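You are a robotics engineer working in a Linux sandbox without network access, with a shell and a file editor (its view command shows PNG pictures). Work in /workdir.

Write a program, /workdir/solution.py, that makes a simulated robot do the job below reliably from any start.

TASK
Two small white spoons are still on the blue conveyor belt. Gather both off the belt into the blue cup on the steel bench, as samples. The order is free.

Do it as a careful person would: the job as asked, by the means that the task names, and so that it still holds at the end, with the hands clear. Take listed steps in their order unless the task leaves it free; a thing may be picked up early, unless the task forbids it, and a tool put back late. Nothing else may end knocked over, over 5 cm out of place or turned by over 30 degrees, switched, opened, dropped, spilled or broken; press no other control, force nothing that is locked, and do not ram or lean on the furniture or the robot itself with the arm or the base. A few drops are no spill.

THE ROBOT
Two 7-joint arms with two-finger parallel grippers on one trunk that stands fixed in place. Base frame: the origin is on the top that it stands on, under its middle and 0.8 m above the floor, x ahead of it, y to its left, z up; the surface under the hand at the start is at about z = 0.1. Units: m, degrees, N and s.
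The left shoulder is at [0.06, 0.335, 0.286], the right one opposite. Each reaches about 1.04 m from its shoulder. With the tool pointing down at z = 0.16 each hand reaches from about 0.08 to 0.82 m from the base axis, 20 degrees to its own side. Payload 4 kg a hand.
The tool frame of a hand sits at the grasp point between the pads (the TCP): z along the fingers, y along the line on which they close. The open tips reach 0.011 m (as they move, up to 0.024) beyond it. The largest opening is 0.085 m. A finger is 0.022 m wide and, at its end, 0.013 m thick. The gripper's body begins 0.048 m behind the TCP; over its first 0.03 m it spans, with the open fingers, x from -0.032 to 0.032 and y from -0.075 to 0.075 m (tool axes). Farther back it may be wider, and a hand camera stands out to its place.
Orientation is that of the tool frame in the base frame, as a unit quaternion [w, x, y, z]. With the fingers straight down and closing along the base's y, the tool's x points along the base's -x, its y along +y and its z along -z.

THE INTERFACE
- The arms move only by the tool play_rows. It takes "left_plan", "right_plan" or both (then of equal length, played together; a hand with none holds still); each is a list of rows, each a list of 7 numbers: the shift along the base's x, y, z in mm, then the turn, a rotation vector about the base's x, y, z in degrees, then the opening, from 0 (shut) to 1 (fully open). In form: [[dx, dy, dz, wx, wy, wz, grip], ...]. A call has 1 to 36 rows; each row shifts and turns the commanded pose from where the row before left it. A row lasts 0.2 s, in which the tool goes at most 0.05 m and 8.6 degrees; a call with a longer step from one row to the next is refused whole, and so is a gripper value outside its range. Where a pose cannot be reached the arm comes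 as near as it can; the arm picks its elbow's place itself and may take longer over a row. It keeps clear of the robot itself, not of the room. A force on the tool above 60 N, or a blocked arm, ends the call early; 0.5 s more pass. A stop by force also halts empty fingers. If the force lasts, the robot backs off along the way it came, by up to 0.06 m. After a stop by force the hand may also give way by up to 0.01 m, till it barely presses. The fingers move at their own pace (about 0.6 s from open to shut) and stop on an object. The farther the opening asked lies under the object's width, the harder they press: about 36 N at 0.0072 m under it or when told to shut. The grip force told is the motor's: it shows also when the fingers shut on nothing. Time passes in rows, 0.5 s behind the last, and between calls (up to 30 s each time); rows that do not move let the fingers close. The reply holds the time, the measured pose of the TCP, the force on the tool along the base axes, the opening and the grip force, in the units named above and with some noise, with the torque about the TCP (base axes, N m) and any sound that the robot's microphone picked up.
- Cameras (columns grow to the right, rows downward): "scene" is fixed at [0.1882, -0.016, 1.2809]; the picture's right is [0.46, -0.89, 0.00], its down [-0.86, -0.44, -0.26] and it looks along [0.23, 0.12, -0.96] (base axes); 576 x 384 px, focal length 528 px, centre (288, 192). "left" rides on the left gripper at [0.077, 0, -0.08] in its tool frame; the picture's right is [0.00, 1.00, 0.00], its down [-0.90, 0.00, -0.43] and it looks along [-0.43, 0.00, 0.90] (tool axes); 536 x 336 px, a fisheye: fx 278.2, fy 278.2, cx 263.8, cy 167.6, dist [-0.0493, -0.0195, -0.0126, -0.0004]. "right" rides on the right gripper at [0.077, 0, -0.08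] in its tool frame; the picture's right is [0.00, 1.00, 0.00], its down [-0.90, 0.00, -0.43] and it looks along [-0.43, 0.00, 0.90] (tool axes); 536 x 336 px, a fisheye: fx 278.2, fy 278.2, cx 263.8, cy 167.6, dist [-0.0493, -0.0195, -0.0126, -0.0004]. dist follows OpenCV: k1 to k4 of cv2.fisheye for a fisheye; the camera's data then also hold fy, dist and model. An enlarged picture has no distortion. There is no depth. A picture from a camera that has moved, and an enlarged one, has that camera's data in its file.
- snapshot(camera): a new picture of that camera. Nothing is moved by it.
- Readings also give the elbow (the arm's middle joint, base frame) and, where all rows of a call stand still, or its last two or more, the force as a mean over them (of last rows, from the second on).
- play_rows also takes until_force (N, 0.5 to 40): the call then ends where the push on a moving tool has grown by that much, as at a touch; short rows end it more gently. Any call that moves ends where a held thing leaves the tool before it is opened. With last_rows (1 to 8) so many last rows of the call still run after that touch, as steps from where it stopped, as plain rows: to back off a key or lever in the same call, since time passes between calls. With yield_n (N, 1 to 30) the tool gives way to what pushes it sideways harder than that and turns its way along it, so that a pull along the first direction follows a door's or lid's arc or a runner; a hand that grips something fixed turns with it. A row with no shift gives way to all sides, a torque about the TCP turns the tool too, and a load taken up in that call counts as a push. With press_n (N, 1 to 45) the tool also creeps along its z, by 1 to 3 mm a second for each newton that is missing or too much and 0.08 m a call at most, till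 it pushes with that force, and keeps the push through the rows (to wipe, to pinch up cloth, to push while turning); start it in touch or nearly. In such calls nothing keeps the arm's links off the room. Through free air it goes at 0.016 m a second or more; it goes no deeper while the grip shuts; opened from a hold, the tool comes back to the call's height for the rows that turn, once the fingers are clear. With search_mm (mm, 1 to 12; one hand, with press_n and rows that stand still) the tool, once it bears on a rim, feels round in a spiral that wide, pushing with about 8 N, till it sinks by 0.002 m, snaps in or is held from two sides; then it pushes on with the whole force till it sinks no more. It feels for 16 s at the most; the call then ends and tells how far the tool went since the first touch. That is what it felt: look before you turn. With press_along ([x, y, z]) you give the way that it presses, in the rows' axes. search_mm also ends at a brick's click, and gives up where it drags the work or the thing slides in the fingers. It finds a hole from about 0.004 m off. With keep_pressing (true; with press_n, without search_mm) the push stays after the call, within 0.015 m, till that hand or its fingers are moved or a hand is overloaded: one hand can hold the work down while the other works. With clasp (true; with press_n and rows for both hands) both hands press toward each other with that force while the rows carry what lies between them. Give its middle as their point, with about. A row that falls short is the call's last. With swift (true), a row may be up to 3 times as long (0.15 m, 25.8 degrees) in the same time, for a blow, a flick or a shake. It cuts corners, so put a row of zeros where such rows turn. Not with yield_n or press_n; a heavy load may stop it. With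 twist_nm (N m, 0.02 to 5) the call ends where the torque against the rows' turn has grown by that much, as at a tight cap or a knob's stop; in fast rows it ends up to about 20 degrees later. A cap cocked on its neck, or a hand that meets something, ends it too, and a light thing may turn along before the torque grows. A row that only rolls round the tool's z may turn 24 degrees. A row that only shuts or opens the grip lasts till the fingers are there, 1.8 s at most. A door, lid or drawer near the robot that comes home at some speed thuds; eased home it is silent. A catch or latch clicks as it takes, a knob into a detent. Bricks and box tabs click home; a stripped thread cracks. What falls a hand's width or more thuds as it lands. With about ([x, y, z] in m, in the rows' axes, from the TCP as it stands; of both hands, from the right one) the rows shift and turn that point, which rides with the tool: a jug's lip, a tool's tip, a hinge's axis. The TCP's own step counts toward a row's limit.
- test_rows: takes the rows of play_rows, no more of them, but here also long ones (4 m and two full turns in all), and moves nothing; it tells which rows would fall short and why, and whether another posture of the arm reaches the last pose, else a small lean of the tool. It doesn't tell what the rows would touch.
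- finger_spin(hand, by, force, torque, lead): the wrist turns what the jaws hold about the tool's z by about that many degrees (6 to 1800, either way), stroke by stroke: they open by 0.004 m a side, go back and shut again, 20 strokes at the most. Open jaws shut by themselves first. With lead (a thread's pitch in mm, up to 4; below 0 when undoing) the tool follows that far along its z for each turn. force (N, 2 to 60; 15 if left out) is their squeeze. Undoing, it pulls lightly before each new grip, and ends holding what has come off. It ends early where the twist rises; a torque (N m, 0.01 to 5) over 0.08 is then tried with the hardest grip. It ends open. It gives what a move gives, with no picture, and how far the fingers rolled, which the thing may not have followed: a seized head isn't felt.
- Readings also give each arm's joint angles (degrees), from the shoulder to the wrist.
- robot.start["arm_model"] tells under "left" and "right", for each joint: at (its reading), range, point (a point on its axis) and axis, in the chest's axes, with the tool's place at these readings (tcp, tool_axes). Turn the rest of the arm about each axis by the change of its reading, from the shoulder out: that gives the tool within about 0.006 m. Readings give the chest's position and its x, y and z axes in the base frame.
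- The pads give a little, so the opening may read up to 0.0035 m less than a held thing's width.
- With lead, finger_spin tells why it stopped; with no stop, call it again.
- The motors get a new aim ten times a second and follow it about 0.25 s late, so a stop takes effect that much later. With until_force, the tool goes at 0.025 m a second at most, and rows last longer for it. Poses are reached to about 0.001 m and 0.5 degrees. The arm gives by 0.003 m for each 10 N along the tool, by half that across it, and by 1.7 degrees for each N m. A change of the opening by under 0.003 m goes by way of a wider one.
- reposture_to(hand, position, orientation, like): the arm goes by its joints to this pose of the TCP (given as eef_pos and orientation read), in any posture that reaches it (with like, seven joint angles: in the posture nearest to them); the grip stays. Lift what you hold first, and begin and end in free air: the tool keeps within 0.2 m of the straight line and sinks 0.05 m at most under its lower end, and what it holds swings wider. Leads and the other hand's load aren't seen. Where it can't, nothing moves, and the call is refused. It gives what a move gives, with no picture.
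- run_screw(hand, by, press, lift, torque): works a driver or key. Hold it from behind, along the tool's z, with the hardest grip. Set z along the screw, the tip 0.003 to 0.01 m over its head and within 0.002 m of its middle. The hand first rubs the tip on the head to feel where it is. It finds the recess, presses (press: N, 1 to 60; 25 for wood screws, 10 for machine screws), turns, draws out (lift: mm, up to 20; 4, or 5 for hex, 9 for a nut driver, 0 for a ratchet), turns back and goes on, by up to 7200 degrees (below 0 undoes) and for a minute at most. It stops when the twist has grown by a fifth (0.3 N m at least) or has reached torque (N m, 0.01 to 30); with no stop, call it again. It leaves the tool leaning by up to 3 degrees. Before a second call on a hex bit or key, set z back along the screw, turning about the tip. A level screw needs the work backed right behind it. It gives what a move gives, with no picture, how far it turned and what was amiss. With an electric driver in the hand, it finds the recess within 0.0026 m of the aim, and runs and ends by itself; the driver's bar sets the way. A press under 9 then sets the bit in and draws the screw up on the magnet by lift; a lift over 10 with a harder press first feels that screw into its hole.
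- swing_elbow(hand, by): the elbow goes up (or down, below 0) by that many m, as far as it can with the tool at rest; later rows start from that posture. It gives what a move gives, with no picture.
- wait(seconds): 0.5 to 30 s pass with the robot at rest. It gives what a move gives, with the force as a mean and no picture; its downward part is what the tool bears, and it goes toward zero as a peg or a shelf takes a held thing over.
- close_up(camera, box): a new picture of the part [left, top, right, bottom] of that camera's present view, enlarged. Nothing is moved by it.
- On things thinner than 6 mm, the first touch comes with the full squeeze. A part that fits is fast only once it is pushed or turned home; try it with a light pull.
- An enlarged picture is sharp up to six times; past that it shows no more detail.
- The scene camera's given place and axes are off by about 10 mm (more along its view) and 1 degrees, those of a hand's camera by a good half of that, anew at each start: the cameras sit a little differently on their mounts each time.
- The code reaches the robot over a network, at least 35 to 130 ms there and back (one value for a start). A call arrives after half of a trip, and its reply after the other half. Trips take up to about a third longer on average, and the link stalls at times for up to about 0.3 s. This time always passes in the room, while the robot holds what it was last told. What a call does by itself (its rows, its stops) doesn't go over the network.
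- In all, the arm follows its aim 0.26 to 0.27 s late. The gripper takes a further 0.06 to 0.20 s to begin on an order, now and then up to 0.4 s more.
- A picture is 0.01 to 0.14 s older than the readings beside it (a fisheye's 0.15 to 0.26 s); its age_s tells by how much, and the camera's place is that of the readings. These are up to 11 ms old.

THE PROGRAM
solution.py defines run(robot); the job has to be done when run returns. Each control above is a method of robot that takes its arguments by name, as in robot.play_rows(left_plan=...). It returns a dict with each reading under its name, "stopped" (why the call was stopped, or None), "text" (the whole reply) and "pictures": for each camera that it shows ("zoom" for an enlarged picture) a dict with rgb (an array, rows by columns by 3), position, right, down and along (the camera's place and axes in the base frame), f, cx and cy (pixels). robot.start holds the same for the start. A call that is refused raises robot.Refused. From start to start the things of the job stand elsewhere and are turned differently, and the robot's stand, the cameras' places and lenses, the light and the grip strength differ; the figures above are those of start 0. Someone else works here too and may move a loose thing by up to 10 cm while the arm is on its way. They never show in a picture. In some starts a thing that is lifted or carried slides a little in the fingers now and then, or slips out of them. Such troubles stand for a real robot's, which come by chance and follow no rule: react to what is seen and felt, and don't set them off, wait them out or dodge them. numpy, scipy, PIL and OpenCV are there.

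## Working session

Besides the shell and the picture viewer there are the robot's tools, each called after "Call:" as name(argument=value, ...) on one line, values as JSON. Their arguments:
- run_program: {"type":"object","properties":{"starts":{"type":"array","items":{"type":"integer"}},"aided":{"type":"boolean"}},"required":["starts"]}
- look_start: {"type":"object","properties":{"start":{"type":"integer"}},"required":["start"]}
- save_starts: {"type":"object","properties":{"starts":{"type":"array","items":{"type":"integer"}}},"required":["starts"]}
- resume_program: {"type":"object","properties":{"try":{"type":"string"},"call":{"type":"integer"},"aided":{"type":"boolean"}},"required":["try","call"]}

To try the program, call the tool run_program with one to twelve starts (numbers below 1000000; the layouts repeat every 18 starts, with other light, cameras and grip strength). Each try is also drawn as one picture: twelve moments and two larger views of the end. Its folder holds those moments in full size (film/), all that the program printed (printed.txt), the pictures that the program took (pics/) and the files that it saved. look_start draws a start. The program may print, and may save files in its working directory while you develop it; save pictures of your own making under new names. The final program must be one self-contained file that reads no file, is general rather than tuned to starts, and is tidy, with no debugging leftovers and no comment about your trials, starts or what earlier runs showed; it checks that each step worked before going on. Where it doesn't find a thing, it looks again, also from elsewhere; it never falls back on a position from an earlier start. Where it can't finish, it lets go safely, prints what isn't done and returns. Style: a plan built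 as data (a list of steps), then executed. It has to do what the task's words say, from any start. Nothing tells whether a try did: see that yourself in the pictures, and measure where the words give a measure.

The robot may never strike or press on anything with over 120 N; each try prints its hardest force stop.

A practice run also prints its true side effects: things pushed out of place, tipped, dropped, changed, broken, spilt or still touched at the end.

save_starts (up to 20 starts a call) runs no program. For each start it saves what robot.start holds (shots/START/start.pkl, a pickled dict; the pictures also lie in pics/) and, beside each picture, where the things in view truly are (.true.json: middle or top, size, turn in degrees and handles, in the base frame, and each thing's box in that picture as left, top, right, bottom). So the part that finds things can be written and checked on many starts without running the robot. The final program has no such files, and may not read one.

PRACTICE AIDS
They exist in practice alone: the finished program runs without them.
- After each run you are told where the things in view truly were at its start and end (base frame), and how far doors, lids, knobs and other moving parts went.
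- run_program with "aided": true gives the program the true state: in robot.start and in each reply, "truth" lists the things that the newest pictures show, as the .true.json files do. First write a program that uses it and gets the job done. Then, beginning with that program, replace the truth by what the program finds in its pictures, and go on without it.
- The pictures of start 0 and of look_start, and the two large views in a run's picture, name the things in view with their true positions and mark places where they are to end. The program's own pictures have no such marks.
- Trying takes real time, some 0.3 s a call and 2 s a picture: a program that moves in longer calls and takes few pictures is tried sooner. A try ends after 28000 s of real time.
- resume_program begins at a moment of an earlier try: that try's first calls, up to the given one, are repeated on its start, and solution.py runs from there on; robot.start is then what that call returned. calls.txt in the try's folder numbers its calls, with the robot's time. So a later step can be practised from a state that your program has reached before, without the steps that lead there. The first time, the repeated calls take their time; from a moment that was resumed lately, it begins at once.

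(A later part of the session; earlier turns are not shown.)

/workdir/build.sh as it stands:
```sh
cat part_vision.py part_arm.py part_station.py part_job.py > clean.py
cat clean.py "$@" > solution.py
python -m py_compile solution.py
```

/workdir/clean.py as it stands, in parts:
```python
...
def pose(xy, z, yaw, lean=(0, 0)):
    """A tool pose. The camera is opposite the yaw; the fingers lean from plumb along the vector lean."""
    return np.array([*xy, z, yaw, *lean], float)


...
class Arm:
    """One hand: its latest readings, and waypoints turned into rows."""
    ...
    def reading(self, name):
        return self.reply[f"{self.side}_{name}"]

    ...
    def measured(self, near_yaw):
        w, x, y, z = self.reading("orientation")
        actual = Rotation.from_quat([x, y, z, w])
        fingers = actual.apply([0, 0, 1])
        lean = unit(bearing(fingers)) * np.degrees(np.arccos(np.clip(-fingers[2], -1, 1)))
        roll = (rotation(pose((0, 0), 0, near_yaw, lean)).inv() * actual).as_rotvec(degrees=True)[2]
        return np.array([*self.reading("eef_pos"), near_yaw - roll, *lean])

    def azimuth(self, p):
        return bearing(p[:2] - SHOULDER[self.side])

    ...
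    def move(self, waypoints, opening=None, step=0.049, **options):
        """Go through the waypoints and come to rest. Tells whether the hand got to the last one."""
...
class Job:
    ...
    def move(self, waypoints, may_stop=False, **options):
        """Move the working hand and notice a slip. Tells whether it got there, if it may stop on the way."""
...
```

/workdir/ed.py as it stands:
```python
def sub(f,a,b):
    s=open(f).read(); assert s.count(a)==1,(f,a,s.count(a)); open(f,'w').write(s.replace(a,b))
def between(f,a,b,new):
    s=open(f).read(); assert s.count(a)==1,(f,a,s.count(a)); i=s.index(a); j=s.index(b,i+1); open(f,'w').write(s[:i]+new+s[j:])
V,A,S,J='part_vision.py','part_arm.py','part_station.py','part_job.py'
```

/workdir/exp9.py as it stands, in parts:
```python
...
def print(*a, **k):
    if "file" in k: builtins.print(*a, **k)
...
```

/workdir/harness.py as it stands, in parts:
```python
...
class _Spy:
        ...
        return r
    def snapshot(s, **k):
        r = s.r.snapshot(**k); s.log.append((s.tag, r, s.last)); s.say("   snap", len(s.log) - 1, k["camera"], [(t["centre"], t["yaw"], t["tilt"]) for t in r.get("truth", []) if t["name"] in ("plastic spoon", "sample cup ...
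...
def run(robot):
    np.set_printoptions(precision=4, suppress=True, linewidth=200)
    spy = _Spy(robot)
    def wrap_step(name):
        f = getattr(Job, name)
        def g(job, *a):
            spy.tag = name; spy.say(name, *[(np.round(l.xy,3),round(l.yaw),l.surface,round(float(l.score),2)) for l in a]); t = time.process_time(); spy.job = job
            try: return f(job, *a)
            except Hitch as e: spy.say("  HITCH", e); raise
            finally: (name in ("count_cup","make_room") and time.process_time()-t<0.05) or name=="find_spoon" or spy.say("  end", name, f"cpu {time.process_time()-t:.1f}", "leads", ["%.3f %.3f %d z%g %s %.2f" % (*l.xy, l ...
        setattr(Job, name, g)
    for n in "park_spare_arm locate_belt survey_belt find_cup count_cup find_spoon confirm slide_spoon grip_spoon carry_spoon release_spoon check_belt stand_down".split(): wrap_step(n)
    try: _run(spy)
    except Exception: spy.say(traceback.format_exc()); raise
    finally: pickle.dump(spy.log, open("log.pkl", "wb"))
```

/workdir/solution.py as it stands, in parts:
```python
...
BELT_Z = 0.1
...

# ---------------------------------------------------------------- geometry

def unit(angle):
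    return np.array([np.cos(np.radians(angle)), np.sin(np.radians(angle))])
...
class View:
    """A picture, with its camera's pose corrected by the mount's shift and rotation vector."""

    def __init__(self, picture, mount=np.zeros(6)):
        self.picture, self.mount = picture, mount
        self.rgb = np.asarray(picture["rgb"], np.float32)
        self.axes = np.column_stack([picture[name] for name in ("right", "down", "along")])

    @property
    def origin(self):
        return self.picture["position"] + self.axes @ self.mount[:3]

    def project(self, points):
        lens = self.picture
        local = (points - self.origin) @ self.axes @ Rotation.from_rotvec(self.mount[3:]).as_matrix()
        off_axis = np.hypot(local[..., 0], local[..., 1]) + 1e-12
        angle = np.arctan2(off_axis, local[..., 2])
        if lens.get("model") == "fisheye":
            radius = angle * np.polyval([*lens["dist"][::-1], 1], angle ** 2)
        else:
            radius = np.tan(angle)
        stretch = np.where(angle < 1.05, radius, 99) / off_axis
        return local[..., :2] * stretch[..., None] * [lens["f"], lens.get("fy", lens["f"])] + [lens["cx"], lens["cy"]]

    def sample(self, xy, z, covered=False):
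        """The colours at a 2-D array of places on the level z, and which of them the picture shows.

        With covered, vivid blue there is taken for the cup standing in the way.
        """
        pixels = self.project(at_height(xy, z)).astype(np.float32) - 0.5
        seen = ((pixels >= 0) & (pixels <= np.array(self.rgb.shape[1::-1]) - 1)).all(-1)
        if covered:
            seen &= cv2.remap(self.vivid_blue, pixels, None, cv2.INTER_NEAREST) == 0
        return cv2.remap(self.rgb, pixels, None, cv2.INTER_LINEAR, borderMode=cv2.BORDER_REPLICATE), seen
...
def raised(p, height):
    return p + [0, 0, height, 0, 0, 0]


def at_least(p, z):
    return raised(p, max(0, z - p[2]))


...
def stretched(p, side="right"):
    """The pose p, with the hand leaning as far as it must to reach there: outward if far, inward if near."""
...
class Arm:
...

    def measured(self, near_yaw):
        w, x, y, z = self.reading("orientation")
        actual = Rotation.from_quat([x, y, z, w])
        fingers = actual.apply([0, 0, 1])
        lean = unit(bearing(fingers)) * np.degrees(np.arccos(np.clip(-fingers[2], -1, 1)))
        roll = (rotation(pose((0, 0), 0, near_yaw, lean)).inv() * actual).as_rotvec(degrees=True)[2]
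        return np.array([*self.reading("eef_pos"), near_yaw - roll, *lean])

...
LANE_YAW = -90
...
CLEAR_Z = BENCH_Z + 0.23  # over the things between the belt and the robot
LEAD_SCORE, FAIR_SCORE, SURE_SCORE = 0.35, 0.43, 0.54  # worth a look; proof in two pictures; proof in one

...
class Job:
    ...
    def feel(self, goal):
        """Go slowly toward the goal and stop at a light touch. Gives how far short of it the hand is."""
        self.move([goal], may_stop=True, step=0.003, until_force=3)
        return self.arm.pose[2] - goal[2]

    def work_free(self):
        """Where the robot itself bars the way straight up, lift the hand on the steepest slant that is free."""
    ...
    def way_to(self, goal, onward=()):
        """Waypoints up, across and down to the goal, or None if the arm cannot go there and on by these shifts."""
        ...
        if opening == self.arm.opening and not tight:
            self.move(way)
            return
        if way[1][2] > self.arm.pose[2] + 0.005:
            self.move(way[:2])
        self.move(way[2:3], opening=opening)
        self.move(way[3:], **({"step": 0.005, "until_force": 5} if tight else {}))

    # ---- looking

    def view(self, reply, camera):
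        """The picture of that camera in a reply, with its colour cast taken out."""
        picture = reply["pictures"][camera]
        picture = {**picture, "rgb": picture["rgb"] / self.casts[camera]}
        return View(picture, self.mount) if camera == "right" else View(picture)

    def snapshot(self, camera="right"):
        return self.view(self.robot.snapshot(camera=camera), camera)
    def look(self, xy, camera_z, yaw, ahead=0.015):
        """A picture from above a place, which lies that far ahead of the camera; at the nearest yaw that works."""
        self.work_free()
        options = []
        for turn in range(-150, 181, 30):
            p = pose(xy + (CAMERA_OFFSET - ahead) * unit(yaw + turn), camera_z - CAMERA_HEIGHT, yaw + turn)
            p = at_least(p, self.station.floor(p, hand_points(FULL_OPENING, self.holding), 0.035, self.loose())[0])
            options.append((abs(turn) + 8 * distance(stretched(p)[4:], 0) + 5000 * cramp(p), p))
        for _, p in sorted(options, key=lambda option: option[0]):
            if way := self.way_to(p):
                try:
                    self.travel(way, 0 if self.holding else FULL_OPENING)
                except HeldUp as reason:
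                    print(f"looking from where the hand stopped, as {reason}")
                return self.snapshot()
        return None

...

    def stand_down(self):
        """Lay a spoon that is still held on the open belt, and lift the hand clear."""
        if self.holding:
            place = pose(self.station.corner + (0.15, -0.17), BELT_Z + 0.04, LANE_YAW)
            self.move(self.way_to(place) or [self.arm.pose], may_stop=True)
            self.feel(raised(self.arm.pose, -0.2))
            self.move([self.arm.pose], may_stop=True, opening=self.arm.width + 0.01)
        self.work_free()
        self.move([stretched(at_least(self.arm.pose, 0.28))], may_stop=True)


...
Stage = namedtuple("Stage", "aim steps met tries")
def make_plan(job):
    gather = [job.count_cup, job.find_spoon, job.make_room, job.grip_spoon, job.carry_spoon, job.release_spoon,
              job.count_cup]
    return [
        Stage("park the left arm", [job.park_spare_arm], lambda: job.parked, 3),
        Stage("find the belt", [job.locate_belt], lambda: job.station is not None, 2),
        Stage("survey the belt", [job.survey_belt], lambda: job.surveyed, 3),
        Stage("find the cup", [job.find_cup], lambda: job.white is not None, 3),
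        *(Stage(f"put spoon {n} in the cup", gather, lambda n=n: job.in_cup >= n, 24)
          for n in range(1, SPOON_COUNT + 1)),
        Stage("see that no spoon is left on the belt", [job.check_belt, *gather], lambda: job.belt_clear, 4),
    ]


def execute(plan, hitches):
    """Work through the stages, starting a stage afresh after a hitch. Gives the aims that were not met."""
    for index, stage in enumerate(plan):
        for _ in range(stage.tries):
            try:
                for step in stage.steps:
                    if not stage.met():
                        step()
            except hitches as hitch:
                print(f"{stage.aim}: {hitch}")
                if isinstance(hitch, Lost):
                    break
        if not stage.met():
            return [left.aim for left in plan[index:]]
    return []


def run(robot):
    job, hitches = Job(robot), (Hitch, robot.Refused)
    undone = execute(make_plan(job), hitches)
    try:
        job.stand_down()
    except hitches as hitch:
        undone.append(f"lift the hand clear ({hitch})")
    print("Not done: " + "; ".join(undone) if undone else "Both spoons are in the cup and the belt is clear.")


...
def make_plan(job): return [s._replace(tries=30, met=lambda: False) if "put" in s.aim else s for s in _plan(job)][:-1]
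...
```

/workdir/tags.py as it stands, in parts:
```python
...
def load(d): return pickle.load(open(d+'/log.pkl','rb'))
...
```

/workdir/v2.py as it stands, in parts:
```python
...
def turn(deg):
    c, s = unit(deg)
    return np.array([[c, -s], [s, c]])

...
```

```bash
cd /workdir; python - <<'E'
import pickle, numpy as np, glob
np.set_printoptions(precision=2, suppress=True, linewidth=200)
log=pickle.load(open('runs/041_start275/log.pkl','rb'))
for i,(tag,r,last) in enumerate(log):
    q=last or r
    print(i,tag,np.round(q['right_eef_pos'],2),np.round(q['right_joint angles']).astype(int),np.round(q['right_elbow'],2))
print()
for d in sorted(glob.glob('runs/0[34]*/log.pkl')):
    log=pickle.load(open(d,'rb')); Q=np.array([(last or r)['right_joint angles'] for _,r,last in log])
    print(d[5:-8],len(Q),'start',Q[0,:3].round(),'min',Q.min(0)[:6].round(),'max',Q.max(0)[:6].round())
E
```

```text
0 start [ 0.4  -0.49  0.29] [   4   12   36   98   -8   72 -146] [ 0.15 -0.33  0.69]
1 locate_belt [ 0.4  -0.49  0.29] [   4   12   36   98   -8   72 -146] [ 0.15 -0.33  0.69]
2 survey_belt [ 0.41 -0.53  0.3 ] [-34  14  -6  92   2  74 142] [ 0.14 -0.39  0.69]
3 survey_belt [ 0.53 -0.34  0.3 ] [-7 24 -8 78  3 78 89] [ 0.23 -0.36  0.67]
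4 survey_belt [ 0.52 -0.46  0.3 ] [-8 24 12 77 -5 80 19] [ 0.23 -0.36  0.67]
5 find_cup [ 0.52 -0.46  0.3 ] [-8 24 12 77 -5 80 19] [ 0.23 -0.36  0.67]
6 find_cup [ 0.1  -0.13  0.21] [ 31  -8 -42 132  -6  53  22] [ 0.01 -0.36  0.7 ]
7 confirm [ 0.6  -0.44  0.2 ] [ -9  38   5  72  -3  70 127] [ 0.31 -0.38  0.62]
8 grip_spoon [ 0.58 -0.39  0.13] [ -4  38   6  85  -4  57 122] [ 0.32 -0.35  0.61]
9 carry_spoon [ 0.11 -0.06  0.1 ] [ 76  18  -4 135   2  28   7] [ 0.1  -0.21  0.69]
10 count_cup [ 0.11 -0.12  0.21] [ 70  -6  -5 132  -1  54  15] [ 0.05 -0.37  0.7 ]
11 find_spoon [ 0.11 -0.08  0.23] [ 72  -1  -8 124   0  58  10] [ 0.06 -0.34  0.71]
12 find_spoon [ 0.2  -0.12  0.23] [ 60  -2   4 124   0  58  34] [ 0.06 -0.35  0.71]
13 find_spoon [ 0.11 -0.04  0.23] [ 71   3  -9 118   1  59  10] [ 0.07 -0.31  0.71]
14 find_spoon [ 0.1  -0.07  0.23] [ 65   1 -16 122   0  57 129] [ 0.06 -0.33  0.71]
15 find_spoon [ 0.12 -0.07  0.23] [  60    1  -16  121    0   58 -106] [ 0.07 -0.33  0.7 ]
16 find_spoon [ 0.46 -0.53  0.3 ] [109 -52  83  84  52 100  96] [ 0.18 -0.64  0.55]
17 find_spoon [ 0.58 -0.35  0.3 ] [142 -49  99  69  49  97  59] [ 0.32 -0.51  0.56]
18 find_spoon [ 0.57 -0.47  0.3 ] [134 -42 117  66  37  91  -9] [ 0.27 -0.52  0.6 ]
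19 find_spoon [ 0.28 -0.21  0.23] [125 -28  70 125  29  68  21] [ 0.18 -0.49  0.66]
20 find_spoon [ 0.48 -0.21  0.23] [148 -43 101  96  44  78  36] [ 0.31 -0.47  0.59]
21 find_spoon [ 0.08 -0.18  0.23] [129 -18  34 134  10  65 -11] [ 0.14 -0.42  0.69]
22 count_cup [ 0.11 -0.12  0.21] [129 -11  46 133  10  55   1] [ 0.11 -0.38  0.7 ]
23 find_spoon [ 0.12 -0.05  0.23] [143   4  69 120  -4  58 168] [ 0.04 -0.3   0.7 ]
24 find_spoon [ 0.2  -0.08  0.23] [ 134   31  106  121  -31   71 -104] [-0.08 -0.16  0.65]
25 find_spoon [ 0.1  -0.06  0.23] [171  12 103 123 -14  60 120] [-0.03 -0.3   0.69]
26 find_spoon [ 0.12 -0.07  0.23] [138  58 127 124 -43  97 -60] [-0.2  -0.08  0.5 ]
27 find_spoon [ 0.11 -0.05  0.23] [154  27 104 121 -28  69  22] [-0.12 -0.23  0.66]
28 find_spoon [ 0.48 -0.4   0.3 ] [ 40  42  95  90 -42  93 -72] [ 0.29 -0.16  0.6 ]
29 find_spoon [ 0.66 -0.27  0.3 ] [  30   59   92   47  -68  112 -158] [ 0.38 -0.16  0.5 ]
30 find_spoon [ 0.65 -0.54  0.3 ] [-10  51  38  32 -29 102 119] [ 0.39 -0.4   0.55]
31 find_spoon [ 0.28 -0.18  0.23] [102  48 119 123 -40  86 -58] [ 0.01 -0.02  0.56]
32 find_spoon [ 0.48 -0.18  0.23] [ 67  51  93  94 -51  90 -62] [ 0.2  -0.03  0.54]
33 find_spoon [ 0.21 -0.01  0.23] [ 110   16   58  109  -15   63 -136] [ 0.03 -0.21  0.69]
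34 find_spoon [ 0.08 -0.14  0.23] [  92  -12    8  133    2   59 -176] [ 0.07 -0.42  0.7 ]
35 count_cup [ 0.11 -0.12  0.21] [127  -9  44 132   8  55   3] [ 0.1  -0.37  0.7 ]
36 find_spoon [ 0.5  -0.51  0.3 ] [121 -66  65  79  69 118 114] [ 0.26 -0.65  0.46]
37 find_spoon [ 0.58 -0.35  0.3 ] [142 -50  96  70  50  98  57] [ 0.32 -0.52  0.56]
38 find_spoon [ 0.58 -0.46  0.3 ] [134 -44 114  66  39  92 -10] [ 0.27 -0.53  0.59]
39 confirm [ 0.73 -0.48  0.2 ] [157 -71 102  21  73 104 167] [ 0.43 -0.47  0.43]
40 grip_spoon [ 0.69 -0.47  0.14] [146 -66 117  52  55  86 -25] [ 0.38 -0.53  0.47]

030_start17 60 start [  0.  22. -40.] min [  0. -16. -55.  36. -29.  45.] max [139.  75.  53. 135.  28. 101.]
031_start17 85 start [  0.  22. -40.] min [ -6. -14. -51.  36. -28.  49.] max [106.  71.  42. 134.  32. 101.]
032_start17 79 start [  0.  22. -40.] min [ -5. -16. -52.  34. -29.  41.] max [138.  66.  52. 134.  32.  94.]
039_start151 23 start [20. 11. 52.] min [-24.   2. -16.  65. -46.  27.] max [ 84.  47.  80. 128.   2.  99.]
039_start217 94 start [-37.  35. -82.] min [ -37.  -17. -126.   21.   -8.   34.] max [ 75.  67.  14. 133.  72. 105.]
039_start260 20 start [-33.  22.  11.] min [-60.   4. -66.  65. -19.  31.] max [ 57.  48.  35. 125.  34.  86.]
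039_start275 26 start [ 4. 12. 36.] min [-34. -43. -42.  21. -38.  20.] max [145.  63. 133. 138.  42.  97.]
039_start286 20 start [  7.  23. -33.] min [  6.  21. -33.  39.  -3.  57.] max [73. 51.  6. 85. 22. 96.]
039_start296 20 start [-21.  22.  26.] min [-48.   4. -50.  65. -20.  30.] max [ 56.  48.  37. 126.  34.  87.]
040_start217 98 start [-37.  35. -82.] min [ -37.  -15. -131.   20.   -5.   26.] max [ 73.  68. -17. 145.  72. 107.]
040_start260 79 start [-33.  22.  11.] min [-60. -17. -80.  29. -17.  21.] max [ 70.  52.  31. 133.  34. 101.]
040_start286 67 start [  7.  23. -33.] min [-12. -17. -83.  23. -27.  39.] max [ 88.  74.  38. 133.  64. 102.]
041_start217 95 start [-37.  35. -82.] min [-37. -17. -84.  31. -45.  15.] max [127.  57.  50. 141.  56.  99.]
041_start260 85 start [-33.  22.  11.] min [-60. -17. -79.  29. -30.  10.] max [ 74.  51.  44. 145.  43. 101.]
041_start275 41 start [ 4. 12. 36.] min [-34. -71. -42.  21. -68.  28.] max [171.  59. 127. 135.  73. 118.]
041_start286 90 start [  7.  23. -33.] min [ -12.  -18. -124.   22.  -20.   60.] max [ 88.  69.  22. 133.  74. 109.]
```

```bash
cd /workdir; grep -n "248\.\|239\.9\|240\." runs/041_start275/calls.txt | head -8 | cut -c1-160; cat > exp10.py <<'E'

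def run(robot):
    np.set_printoptions(precision=3, suppress=True, linewidth=200)
    arm = Arm(robot, "right")
    def say(t): print(t, arm.reply["time_s"], arm.pose.round(3), arm.reading("joint angles"), arm.reading("elbow"), arm.reply["stopped"])
    say("start")
    p = pose((0.386, -0.344), 0.36, arm.pose[3]); print(arm.move([p])); say("at rest place")
    q = arm.reading("joint angles")
    for like in ([arm.azimuth(p), 20, 0, 80, 0, 80, 0],):
        try:
            arm.reply = robot.reposture_to(hand="right", position=arm.reading("eef_pos"), orientation=arm.reading("orientation"), like=[float(a) for a in like])
            arm.pose = arm.measured(arm.pose[3]); print(arm.reply["text"][:400]); say("after")
        except robot.Refused as e: print("refused", e)
E
sh build.sh exp10.py
```

```text
216:216 239.9 s play_rows
217:217 239.9 s snapshot
220:220 248.2 s play_rows
221:221 248.2 s snapshot
```

Call:
resume_program(try="041_start275", call=217)

```text
start 275: the program ran to its end; ended at 250 s after 2 calls; force stops 0; side effects: none; picture: runs/042_start275/film.png
truly, at the start (base frame, m): plastic spoon middle [0.587, -0.388, 0.103], turned 22.0 degrees; sample cup middle [0.109, -0.061, 0.028], turned -7.0 degrees; plastic spoon middle [0.687, -0.468, 0.103], turned -14.0 degrees; pressure knob middle [0.55, 0.134, 0.232], turned to 180.0 degrees (shut 0.0, open 180.0); measuring wheel middle [0.365, -0.306, 0.132], turned to -0.0 degrees (shut 0.0, open 360.0); encoder arm middle [0.381, -0.269, 0.129], turned to -0.0 degrees (shut 0.0, open 100.0); air shut-off valve middle [0.55, 0.2, 0.231], turned to 90.0 degrees (shut 0.0, open 90.0); catch tray middle [0.304, -0.471, 0.025], turned -90.0 degrees; tub lid middle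 [0.35, 0.005, 0.056], turned -90.0 degrees; scorched spoon middle [0.379, -0.745, 0.007], turned -93.0 degrees; batch tub middle [0.35, 0.005, 0.029], turned -90.0 degrees; condensate cup middle [0.55, 0.139, 0.035], turned -90.0 degrees; inspection dish middle [0.345, -0.775, 0.008], turned -90.0 degrees; air hose middle [0.821, -0.025, 0.151]; scorched spoon middle [0.314, -0.806, 0.007], turned 86.0 degrees; scrap cup middle [0.225, -0.785, 0.028], turned -90.0 degrees
truly, at the end (base frame, m): plastic spoon middle [0.212, -0.016, 0.003], turned -22.0 degrees; sample cup middle [0.109, -0.061, 0.028], turned -7.0 degrees; plastic spoon middle [0.687, -0.468, 0.103], turned -14.0 degrees; measuring wheel middle [0.365, -0.306, 0.132], turned to -0.0 degrees (shut 0.0, open 360.0); encoder arm middle [0.381, -0.269, 0.129], turned to -0.0 degrees (shut 0.0, open 100.0); catch tray middle [0.304, -0.471, 0.025], turned -90.0 degrees; spray bottle trigger middle [0.568, 0.384, 0.225], turned to -0.0 degrees (shut 0.0, open 20.0)
truly, parts that move: pressure knob turns from 0 (shut) to 180 (open) degrees: 180 at the start, 180 to 180 on the way, 180 at the end; measuring wheel turns from 0 (shut) to 360 (open) degrees: -0 at the start, -0 to -0 on the way, -0 at the end; encoder arm turns from 0 (shut) to 100 (open) degrees: -0 at the start, -0 to -0 on the way, -0 at the end; air shut-off valve turns from 0 (shut) to 90 (open) degrees: 90 at the start, 90 to 90 on the way, 90 at the end; spray bottle trigger turns from 0 (shut) to 20 (open) degrees: -0 at the start, -0 to -0 on the way, -0 at the end; main switch turns from 0 (shut) to 90 (open) degrees: 90 at the start, 90 to 90 on the way, 90 at the end; front pusher slides from 0 (shut) to 60 (open) mm: 0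 at the start, 0 to 0 on the way, 0 at the end; tare key slides from 0 (shut) to 2 (open) mm: -0 at the start, -0 to -0 on the way, -0 at the end
start 239.1 [  0.578  -0.346   0.3   -89.838  -0.243   0.081] [142.0, -50.4, 96.0, 69.8, 50.5, 98.5, 57.5] [0.3197, -0.5177, 0.5602] None
True
at rest place 241.2 [  0.386  -0.346   0.361 -90.324   0.162  -0.   ] [110.3, -35.7, 69.7, 96.2, 33.5, 96.4, 49.2] [0.1508, -0.5519, 0.6328] None
time_s: 249.8
left_eef_pos: [0.3001, 0.6274, 0.4224]
left_orientation: [0.001, 0.721, -0.693, -0.001]
left_force: [0.6, 0.0, 0.3]
left_wrist_torque: [0.01, 0.01, -0.02]
left_width: 0.0852
left_gripper_force: 0.0
left_joint angles: [-9.7, 12.1, 54.6, 76.1, -9.8, 96.8, 150.2]
left_elbow: [0.1514, 0.354, 0.6984]
right_eef_pos: [0.3864, -0.3454, 0.3602]
right_orientation: [0.002, 0.708, 0.707, 0.0]
ri
after 249.8 [  0.386  -0.345   0.36  -90.081   0.162  -0.162] [-67.4, 10.4, -75.4, 93.3, 10.4, 84.1, 81.0] [0.0781, -0.3977, 0.702] None
```

View /workdir/runs/042_start275/film.png

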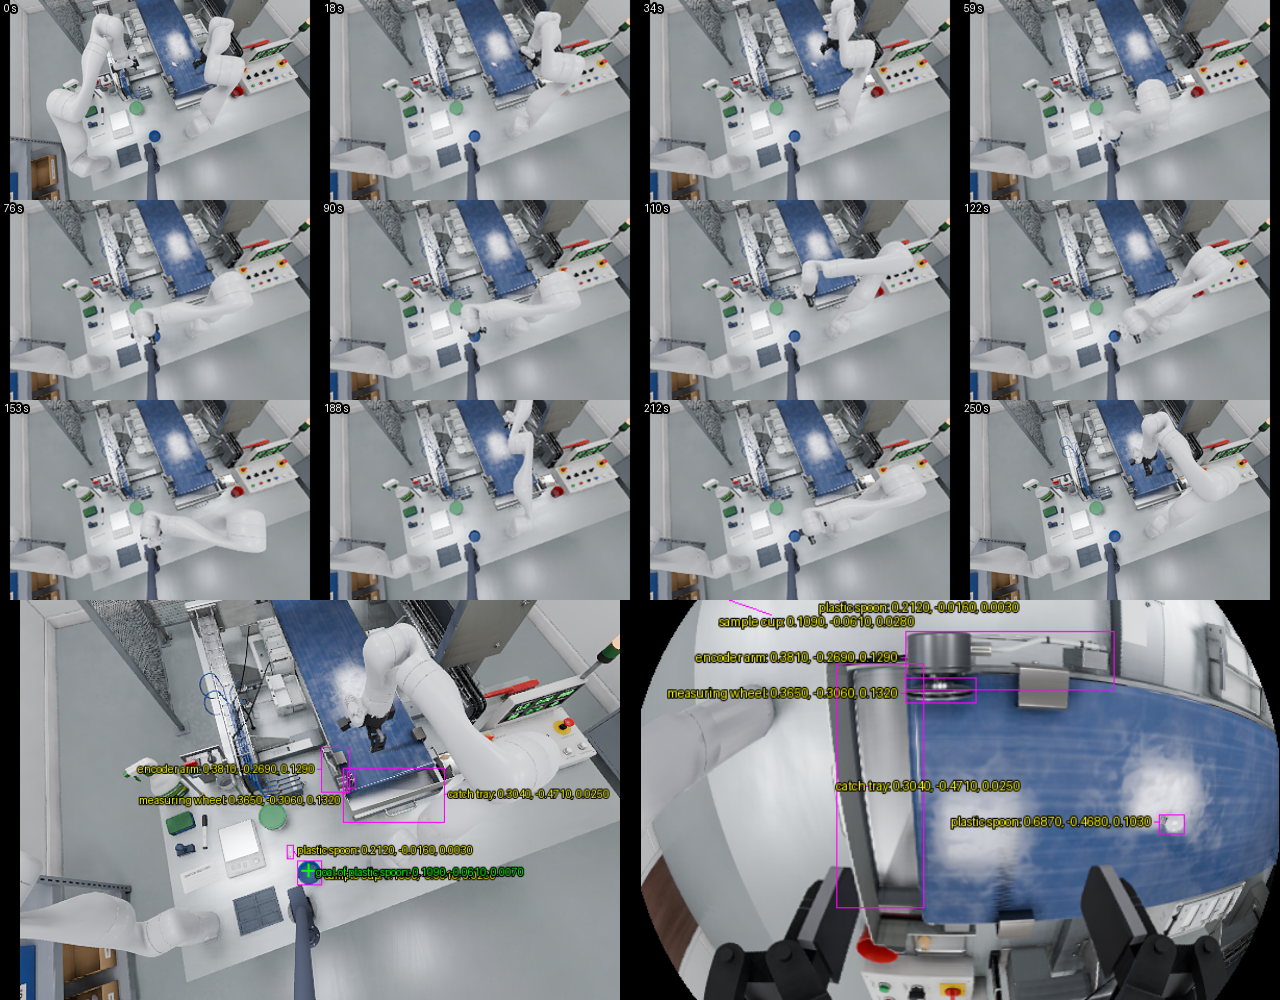

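```bash
cd /workdir; python - <<'E'
from ed import *
sub(A,'''    def measured(self, near_yaw):
''','''    @property
    def folded_over(self):
        """Whether the upper arm points away from the hand, which leaves the first joint no room to turn."""
        first, second = self.reading("joint angles")[:2]
        return abs(first) > 150 or second < -22

    def unfold(self):
        """Take the usual posture, elbow up, at the same pose of the tool."""
        like = [float(self.azimuth(self.pose)), 20, 0, 80, 0, 80, self.reading("joint angles")[6]]
        try:
            self.reply = self.robot.reposture_to(hand=self.side, position=self.reading("eef_pos"),
                                                 orientation=self.reading("orientation"), like=like)
        except self.robot.Refused as reason:
            print(f"the arm keeps its posture: {reason}")
        self.pose = self.measured(self.pose[3])

    def measured(self, near_yaw):
''')
sub(J,'''LEAD_SCORE, FAIR''','''FREE_PLACE, FREE_Z = (0.05, -0.05), 0.36  # from the belt's corner: room for the hand to swing wide
LEAD_SCORE, FAIR''')
sub(J,'''    # ---- looking
''','''    def unfold_arm(self):
        """Passing close to its shoulder can leave the arm folded over. Right it where there is room."""
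        if self.arm.folded_over and (way := self.way_to(pose(self.station.corner + FREE_PLACE, FREE_Z, LANE_YAW))):
            self.move(way)
            self.arm.unfold()

    # ---- looking
''')
sub(J,'''        self.work_free()
        options = []
''','''        self.work_free()
        self.unfold_arm()
        options = []
''')
between(J,'    def stand_down(self):','\n\n# ------','''    def put_back(self):
        """Lay a spoon that is still held on the open belt."""
        place = pose(self.station.corner + (0.15, -0.17), BELT_Z + 0.04, LANE_YAW)
        self.move(self.way_to(place) or [self.arm.pose], may_stop=True)
        self.feel(raised(self.arm.pose, -0.2))
        self.move([self.arm.pose], may_stop=True, opening=self.arm.width + 0.01)

    def lift_hand(self):
        self.work_free()
        self.move([stretched(at_least(self.arm.pose, CLEAR_Z + 0.05))], may_stop=True)
''')
sub(J,'''    gather = [job.count_cup, job.find_spoon, job.make_room, job.grip_spoon, job.carry_spoon, job.release_spoon,
              job.count_cup]
''','''    gather = [job.count_cup, job.find_spoon, job.unfold_arm, job.make_room, job.grip_spoon, job.carry_spoon,
              job.release_spoon, job.count_cup]
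''')
sub(J,'''def execute(plan, hitches):''','''def make_ending(job):
    """What is done whether or not the plan worked out."""
    return [
        Stage("let go", [job.put_back], lambda: not job.holding, 2),
        Stage("lift the hand clear", [job.lift_hand], lambda: job.arm.pose[2] > CLEAR_Z + 0.03, 3),
    ]


def execute(plan, hitches):''')
between(J,'    undone = execute(make_plan(job), hitches)','    print("Not done','''    undone = execute(make_plan(job), hitches) + execute(make_ending(job), hitches)
''')
sub('harness.py','check_belt stand_down"','check_belt put_back lift_hand"')
sub('harness.py','    def snapshot(s, **k):','''    def reposture_to(s, **k):
        q = s.last["right_joint angles"]; r = s.last = s.r.reposture_to(**k); s.say("   REPOSTURE", r["time_s"], q, "->", r["right_joint angles"], r["right_eef_pos"], r["stopped"]); return r
    def snapshot(s, **k):''')
E
sh build.sh; awk 'length>120' solution.py; python - <<'E'
import pickle, glob, numpy as np
Q=np.array([pickle.load(open(f,'rb'))['right_joint angles'] for f in glob.glob('shots/*/start.pkl')]); print(Q.min(0),Q.max(0))
E
grep -n "HITCH\|^confirm\|^slide\|end confirm\|end slide\|snap" runs/041_start286/trace.txt | sed -n 12,62p | cut -c1-190
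```

```text
[ -42.8   -8.4  -81.9   67.4  -18.8   71.9 -152.2] [ 82.9  34.6  65.3  98.7  34.2  92.8 149.7]
42:  HITCH dropped
48:   snap 10 right [([0.538, 0.012, 0.103], 22.0, 180), ([0.188, 0.242, 0.028], -67.0, 0), ([0.218, 0.31, 0.003], 28.0, 180)]
52:   snap 11 right [([0.538, 0.012, 0.103], 22.0, 180), ([0.188, 0.242, 0.028], -67.0, 0), ([0.218, 0.31, 0.003], 28.0, 180)]
54:   snap 12 right [([0.538, 0.012, 0.103], 22.0, 180), ([0.188, 0.242, 0.028], -67.0, 0), ([0.218, 0.31, 0.003], 28.0, 180)]
55:confirm (array([0.219, 0.308]), 25, 0.0, 0.7)
57:   snap 13 right [([0.538, 0.012, 0.103], 22.0, 180), ([0.188, 0.242, 0.028], -67.0, 0), ([0.218, 0.31, 0.003], 28.0, 180)]
59:   snap 14 right [([0.538, 0.012, 0.103], 22.0, 180), ([0.188, 0.242, 0.028], -67.0, 0), ([0.218, 0.31, 0.003], 28.0, 180)]
60:  end confirm cpu 1.5 leads ['0.217 0.309 28 z0 D 0.77'] cup [0.1886 0.2401] white 0.0 in 0
61:slide_spoon
69:confirm (array([0.186, 0.326]), 28, 0.0, 0.77)
75:   snap 15 right [([0.538, 0.012, 0.103], 22.0, 180), ([0.188, 0.242, 0.028], -67.0, 0), ([0.193, 0.323, 0.003], 31.0, 180)]
77:   snap 16 right [([0.538, 0.012, 0.103], 22.0, 180), ([0.188, 0.242, 0.028], -67.0, 0), ([0.193, 0.323, 0.003], 31.0, 180)]
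78:  end confirm cpu 1.9 leads ['0.192 0.321 31 z0 D 0.70'] cup [0.1888 0.2403] white 0.0 in 0
79:  end slide_spoon cpu 15.6 leads ['0.192 0.321 31 z0 D 0.70'] cup [0.1888 0.2403] white 0.0 in 0
82:slide_spoon
105:confirm (array([0.175, 0.338]), 31, 0.0, 0.7)
114:   snap 17 right [([0.538, 0.012, 0.103], 22.0, 180), ([0.188, 0.242, 0.028], -67.0, 0), ([0.18, 0.335, 0.003], 32.0, 180)]
128:  end confirm cpu 0.5 leads [] cup [0.1871 0.2403] white 0.0 in 0
129:  HITCH the spoon did not slide along with the fingers
130:  end slide_spoon cpu 21.7 leads [] cup [0.1871 0.2403] white 0.0 in 0
145:   snap 18 right [([0.538, 0.012, 0.103], 22.0, 180), ([0.188, 0.242, 0.028], -67.0, 0), ([0.18, 0.335, 0.003], 32.0, 180)]
147:   snap 19 right [([0.538, 0.012, 0.103], 22.0, 180), ([0.188, 0.242, 0.028], -67.0, 0), ([0.18, 0.335, 0.003], 32.0, 180)]
149:   snap 20 right [([0.538, 0.012, 0.103], 22.0, 180), ([0.188, 0.242, 0.028], -67.0, 0), ([0.18, 0.335, 0.003], 32.0, 180)]
155:   snap 21 right [([0.538, 0.012, 0.103], 22.0, 180), ([0.188, 0.242, 0.028], -67.0, 0), ([0.18, 0.335, 0.003], 32.0, 180)]
157:   snap 22 right [([0.538, 0.012, 0.103], 22.0, 180), ([0.188, 0.242, 0.028], -67.0, 0), ([0.18, 0.335, 0.003], 32.0, 180)]
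159:   snap 23 right [([0.538, 0.012, 0.103], 22.0, 180), ([0.188, 0.242, 0.028], -67.0, 0), ([0.18, 0.335, 0.003], 32.0, 180)]
161:   snap 24 right [([0.538, 0.012, 0.103], 22.0, 180), ([0.188, 0.242, 0.028], -67.0, 0), ([0.18, 0.335, 0.003], 32.0, 180)]
163:   snap 25 right [([0.538, 0.012, 0.103], 22.0, 180), ([0.188, 0.242, 0.028], -67.0, 0), ([0.18, 0.335, 0.003], 32.0, 180)]
165:   snap 26 right [([0.538, 0.012, 0.103], 22.0, 180), ([0.188, 0.242, 0.028], -67.0, 0), ([0.18, 0.335, 0.003], 32.0, 180)]
167:   snap 27 right [([0.538, 0.012, 0.103], 22.0, 180), ([0.188, 0.242, 0.028], -67.0, 0), ([0.18, 0.335, 0.003], 32.0, 180)]
173:   snap 28 right [([0.538, 0.012, 0.103], 22.0, 180), ([0.188, 0.242, 0.028], -67.0, 0), ([0.18, 0.335, 0.003], 32.0, 180)]
206:   snap 29 right [([0.538, 0.012, 0.103], 22.0, 180), ([0.188, 0.242, 0.028], -67.0, 0), ([0.18, 0.335, 0.003], 32.0, 180)]
207:  HITCH no spoon was found outside the cup
210:   snap 30 right [([0.538, 0.012, 0.103], 22.0, 180), ([0.188, 0.242, 0.028], -67.0, 0), ([0.18, 0.335, 0.003], 32.0, 180)]
213:confirm (array([0.18 , 0.333]), 32, 0.0, 0.81)
215:   snap 31 right [([0.538, 0.012, 0.103], 22.0, 180), ([0.188, 0.242, 0.028], -67.0, 0), ([0.18, 0.335, 0.003], 32.0, 180)]
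227:  end confirm cpu 0.4 leads [] cup [0.1885 0.2403] white 0.0 in 0
235:   snap 32 right [([0.538, 0.012, 0.103], 22.0, 180), ([0.188, 0.242, 0.028], -67.0, 0), ([0.18, 0.335, 0.003], 32.0, 180)]
243:   snap 33 right [([0.538, 0.012, 0.103], 22.0, 180), ([0.188, 0.242, 0.028], -67.0, 0), ([0.18, 0.335, 0.003], 32.0, 180)]
245:   snap 34 right [([0.538, 0.012, 0.103], 22.0, 180), ([0.188, 0.242, 0.028], -67.0, 0), ([0.18, 0.335, 0.003], 32.0, 180)]
247:   snap 35 right [([0.538, 0.012, 0.103], 22.0, 180), ([0.188, 0.242, 0.028], -67.0, 0), ([0.18, 0.335, 0.003], 32.0, 180)]
251:   snap 36 right [([0.538, 0.012, 0.103], 22.0, 180), ([0.188, 0.242, 0.028], -67.0, 0), ([0.18, 0.335, 0.003], 32.0, 180)]
253:   snap 37 right [([0.538, 0.012, 0.103], 22.0, 180), ([0.188, 0.242, 0.028], -67.0, 0), ([0.18, 0.335, 0.003], 32.0, 180)]
255:   snap 38 right [([0.538, 0.012, 0.103], 22.0, 180), ([0.188, 0.242, 0.028], -67.0, 0), ([0.18, 0.335, 0.003], 32.0, 180)]
257:   snap 39 right [([0.538, 0.012, 0.103], 22.0, 180), ([0.188, 0.242, 0.028], -67.0, 0), ([0.18, 0.335, 0.003], 32.0, 180)]
259:   snap 40 right [([0.538, 0.012, 0.103], 22.0, 180), ([0.188, 0.242, 0.028], -67.0, 0), ([0.18, 0.335, 0.003], 32.0, 180)]
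261:   snap 41 right [([0.538, 0.012, 0.103], 22.0, 180), ([0.188, 0.242, 0.028], -67.0, 0), ([0.18, 0.335, 0.003], 32.0, 180)]
264:   snap 42 right [([0.538, 0.012, 0.103], 22.0, 180), ([0.188, 0.242, 0.028], -67.0, 0), ([0.18, 0.335, 0.003], 32.0, 180)]
272:   snap 43 right [([0.538, 0.012, 0.103], 22.0, 180), ([0.188, 0.242, 0.028], -67.0, 0), ([0.18, 0.335, 0.003], 32.0, 180)]
297:   snap 44 right [([0.538, 0.012, 0.103], 22.0, 180), ([0.188, 0.242, 0.028], -67.0, 0), ([0.18, 0.335, 0.003], 32.0, 180)]
298:  HITCH no spoon was found outside the cup
```

```bash
cd /workdir; sed -n '96,145p;211,228p' runs/041_start286/trace.txt | cut -c1-200
```

```text
   test: right hand would fall short: row 3, 4, 5, 6, 7, 8 (row 3: the arm would meet the other arm; short by 0.009 m and 5.0 degrees; no clear posture reaches the last pose from here; it does with th
   test: right hand would fall short: row 4, 5, 6, 7, 8, 9 (row 4: the arm would meet the robot's body; short by 0.012 m and 32.0 degrees; no clear posture reaches the last pose from here; it does wit
   145.5 r n4 [0.2, 0.3041, 0.1098] w 0.0846 j7 47.2 F [0.6, 0.4, 0.0]  
   148.5 r n12 [0.1885, 0.3247, 0.1099] w 0.0443 j7 -25.0 F [0.2, -0.4, -0.5]  
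   152.5 r n17 [0.19, 0.3241, 0.0385] w 0.0434 j7 -24.2 F [0.0, 0.1, 0.0] {'until_force': 5} 
   154.6 r n11 [0.1908, 0.3249, 0.0249] w 0.0434 j7 -24.1 F [-0.3, 0.6, 0.9] {'until_force': 3} stopped in row 8 (right hand): the force on the tool changed by as muc
   155.8 r n3 [0.1908, 0.3247, 0.0259] w 0.0442 j7 -24.1 F [0.0, -1.0, 0.1]  
   158.0 r n8 [0.1712, 0.3442, 0.0263] w 0.0442 j7 -29.4 F [0.0, -0.9, 3.4] {'until_force': 8} 
   159.4 r n4 [0.1707, 0.3446, 0.0403] w 0.0442 j7 -29.8 F [0.0, -0.3, -0.9]  
confirm (array([0.175, 0.338]), 31, 0.0, 0.7)
   test: right hand would fall short: row 2, 3, 4, 5 (row 2: the arm would meet the other arm; short by 0.028 m and 4.0 degrees; another posture of the arm reaches the last pose)
   test: right hand would fall short: row 2, 3, 4, 5 (row 2: the arm would meet the other arm; short by 0.025 m and 4.0 degrees; another posture of the arm reaches the last pose)
   test: right hand would fall short: row 2, 3 (row 2: the arm would meet the other arm; short by 0.025 m and 4.0 degrees; another posture of the arm reaches the last pose)
   test: right hand would fall short: row 2, 3 (row 2: the arm would meet the other arm; short by 0.025 m and 4.0 degrees; another posture of the arm reaches the last pose)
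   test: right hand would fall short: row 2, 3 (row 2: the arm would meet the other arm; short by 0.028 m and 4.0 degrees; another posture of the arm reaches the last pose)
   test: right hand would fall short: row 2, 3, 4, 5 (row 2: the arm would meet the other arm; short by 0.013 m and 2.0 degrees; another posture of the arm reaches the last pose)
   161.8 r n5 [0.1706, 0.3438, 0.1075] w 0.0442 j7 -27.6 F [-0.4, 0.3, 1.2]  
   163.2 r n23 [0.1718, 0.3432, 0.1082] w 0.0847 j7 -25.7 F [-0.5, 0.7, 0.3]  
   snap 17 right [([0.538, 0.012, 0.103], 22.0, 180), ([0.188, 0.242, 0.028], -67.0, 0), ([0.18, 0.335, 0.003], 32.0, 180)]
   test: right hand would fall short: row 1, 2, 3, 4, 5, 6, 7, 8, 9, 10, 11, 12, 13 (row 1: the arm would meet the other arm; short by 0.009 m and 0.0 degrees; no clear posture reaches the last pose f
   173.5 r n28 [0.2017, 0.3146, 0.2306] w 0.0847 j7 -52.3 F [0.3, 0.4, 0.1] {'until_force': 5} 
   test: right hand would fall short: row 4, 5 (row 4: the arm would meet the robot's body; short by 0.058 m and 36.0 degrees; no clear posture reaches the last pose from here; it does with the tool t
   test: right hand would fall short: row 5, 6 (row 5: the arm would meet the other arm; short by 0.023 m and 19.0 degrees; no clear posture reaches the last pose from here; it does with the tool turn
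   test: right hand would fall short: row 4, 5 (row 4: the arm would meet the robot's body; short by 0.069 m and 23.0 degrees; no clear posture reaches the last pose from here; it does with the tool t
   test: right hand would fall short: row 5, 6, 7 (row 5: the arm would meet the other arm; short by 0.008 m and 9.0 degrees; no clear posture reaches the last pose from here; it does with the tool tu
   test: right hand would fall short: row 5, 6, 7, 8 (row 5: the arm would meet the other arm; short by 0.005 m and 7.0 degrees; no clear posture reaches the last pose from here; it does with the tool
   test: right hand would fall short: row 3, 4, 5, 6, 7, 8 (row 3: the arm would meet the other arm; short by 0.002 m and 3.0 degrees; no clear posture reaches the last pose from here; it does with th
   test: right hand would fall short: row 3, 4 (row 3: the arm would meet the other arm; short by 0.081 m and 9.0 degrees; no clear posture reaches the last pose from here; it does with the tool turne
   test: right hand would fall short: row 3, 4 (row 3: the arm would meet the other arm; short by 0.073 m and 8.0 degrees; no clear posture reaches the last pose from here)
   test: right hand would fall short: row 3, 4, 5 (row 3: the arm would meet the other arm; short by 0.018 m and 6.0 degrees; no clear posture reaches the last pose from here; it does with the tool tu
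   test: right hand would fall short: row 3, 4, 5 (row 3: the arm would meet the other arm; short by 0.022 m and 12.0 degrees; no clear posture reaches the last pose from here)
   test: right hand would fall short: row 4, 5, 6 (row 4: the arm would meet the other arm; short by 0.043 m and 32.0 degrees; no clear posture reaches the last pose from here)
  end confirm cpu 0.5 leads [] cup [0.1871 0.2403] white 0.0 in 0
  HITCH the spoon did not slide along with the fingers
  end slide_spoon cpu 21.7 leads [] cup [0.1871 0.2403] white 0.0 in 0
count_cup
find_spoon
   test: right hand would fall short: row 3, 4, 5 (row 3: the arm would meet the other arm; short by 0.003 m and 12.0 degrees; another posture of the arm reaches the last pose)
   test: right hand would fall short: row 3, 4, 5 (row 3: the arm would meet the other arm; short by 0.002 m and 3.0 degrees; no clear posture reaches the last pose from here)
   test: right hand would fall short: row 3, 4 (row 3: the arm would meet the other arm; short by 0.015 m and 6.0 degrees; no clear posture reaches the last pose from here; it does with the tool turne
   test: right hand would fall short: row 3, 4 (row 3: the arm would meet the other arm; short by 0.01 m and 4.0 degrees; no clear posture reaches the last pose from here)
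   test: right hand would fall short: row 4, 5 (row 4: the arm would meet the other arm; short by 0.023 m and 22.0 degrees; no clear posture reaches the last pose from here; it does with the tool turn
   test: right hand would fall short: row 3, 4, 5, 6 (row 3: the arm would meet the other arm; short by 0.001 m and 6.0 degrees; another posture of the arm reaches the last pose)
   test: right hand would fall short: row 4, 5 (row 4: the arm would meet the other arm; short by 0.021 m and 32.0 degrees; no clear posture reaches the last pose from here; it does with the tool turn
   test: right hand would fall short: row 3, 4, 5, 6, 7 (row 3: the arm would meet the other arm; short by 0.001 m and 3.0 degrees; no clear posture reaches the last pose from here; it does with the t
   test: right hand would fall short: row 3, 4, 5, 6, 7, 8 (row 3: the arm would meet the other arm; short by 0.002 m and 9.0 degrees; another posture of the arm reaches the last pose)
   test: right hand would fall short: row 4, 5, 6, 7, 8 (row 4: the arm would meet the other arm; short by 0.007 m and 35.0 degrees; no clear posture reaches the last pose from here; it does with the 
   test: right hand would fall short: row 4, 5, 6 (row 4: the arm would meet the other arm; short by 0.002 m and 4.0 degrees; no clear posture reaches the last pose from here)
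   178.8 r n11 [0.1873, 0.2246, 0.2295] w 0.0847 j7 -24.6 F [0.1, 0.5, 0.0]  
   snap 18 right [([0.538, 0.012, 0.103], 22.0, 180), ([0.188, 0.242, 0.028], -67.0, 0), ([0.18, 0.335, 0.003], 32.0, 180)]
  end count_cup cpu 1.4 leads ['0.180 0.333 32 z0 D 0.81'] cup [0.1885 0.2402] white 0.0 in 0
find_spoon
confirm (array([0.18 , 0.333]), 32, 0.0, 0.81)
   256.1 r n6 [0.1893, 0.1777, 0.2106] w 0.0847 j7 -15.6 F [0.3, -0.8, 0.4]  
   snap 31 right [([0.538, 0.012, 0.103], 22.0, 180), ([0.188, 0.242, 0.028], -67.0, 0), ([0.18, 0.335, 0.003], 32.0, 180)]
   test: right hand would fall short: row 5, 6, 7 (row 5: the arm would meet the other arm; short by 0.025 m and 18.0 degrees; no clear posture reaches the last pose from here)
   test: right hand would fall short: row 4, 5, 6, 7, 8 (row 4: the arm would meet the other arm; short by 0.025 m and 23.0 degrees; no clear posture reaches the last pose from here; it does with the 
   test: right hand would fall short: row 4, 5, 6 (row 4: the arm would meet the other arm; short by 0.039 m and 23.0 degrees; no clear posture reaches the last pose from here; it does with the tool t
   test: right hand would fall short: row 4, 5, 6, 7 (row 4: the arm would meet the other arm; short by 0.036 m and 29.0 degrees; no clear posture reaches the last pose from here; it does with the too
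   test: right hand would fall short: row 4 (row 4: the arm would meet the other arm; short by 0.063 m and 0.0 degrees; another posture of the arm reaches the last pose)
   test: right hand would fall short: row 3, 4, 5 (row 3: the arm would meet the other arm; short by 0.006 m and 3.0 degrees; no clear posture reaches the last pose from here; it does with the tool tu
   test: right hand would fall short: row 4, 5, 6 (row 4: the arm would meet the other arm; short by 0.051 m and 34.0 degrees; no clear posture reaches the last pose from here; it does with the tool t
   test: right hand would fall short: row 3, 4 (row 3: the arm would meet the other arm; short by 0.036 m and 2.0 degrees; no clear posture reaches the last pose from here; it does with the tool turne
   test: right hand would fall short: row 4, 5, 6 (row 4: the arm would meet the other arm; short by 0.027 m and 14.0 degrees; no clear posture reaches the last pose from here; it does with the tool t
   test: right hand would fall short: row 3, 4 (row 3: the arm would meet the other arm; short by 0.063 m and 17.0 degrees; no clear posture reaches the last pose from here)
   test: right hand would fall short: row 4, 5 (row 4: the arm would meet the other arm; short by 0.022 m and 9.0 degrees; no clear posture reaches the last pose from here; it does with the tool turne
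  end confirm cpu 0.4 leads [] cup [0.1885 0.2403] white 0.0 in 0
   test: right hand would fall short: row 4, 5, 6, 7 (row 4: the arm would meet the other arm; short by 0.026 m and 23.0 degrees; another posture of the arm reaches the last pose)
```

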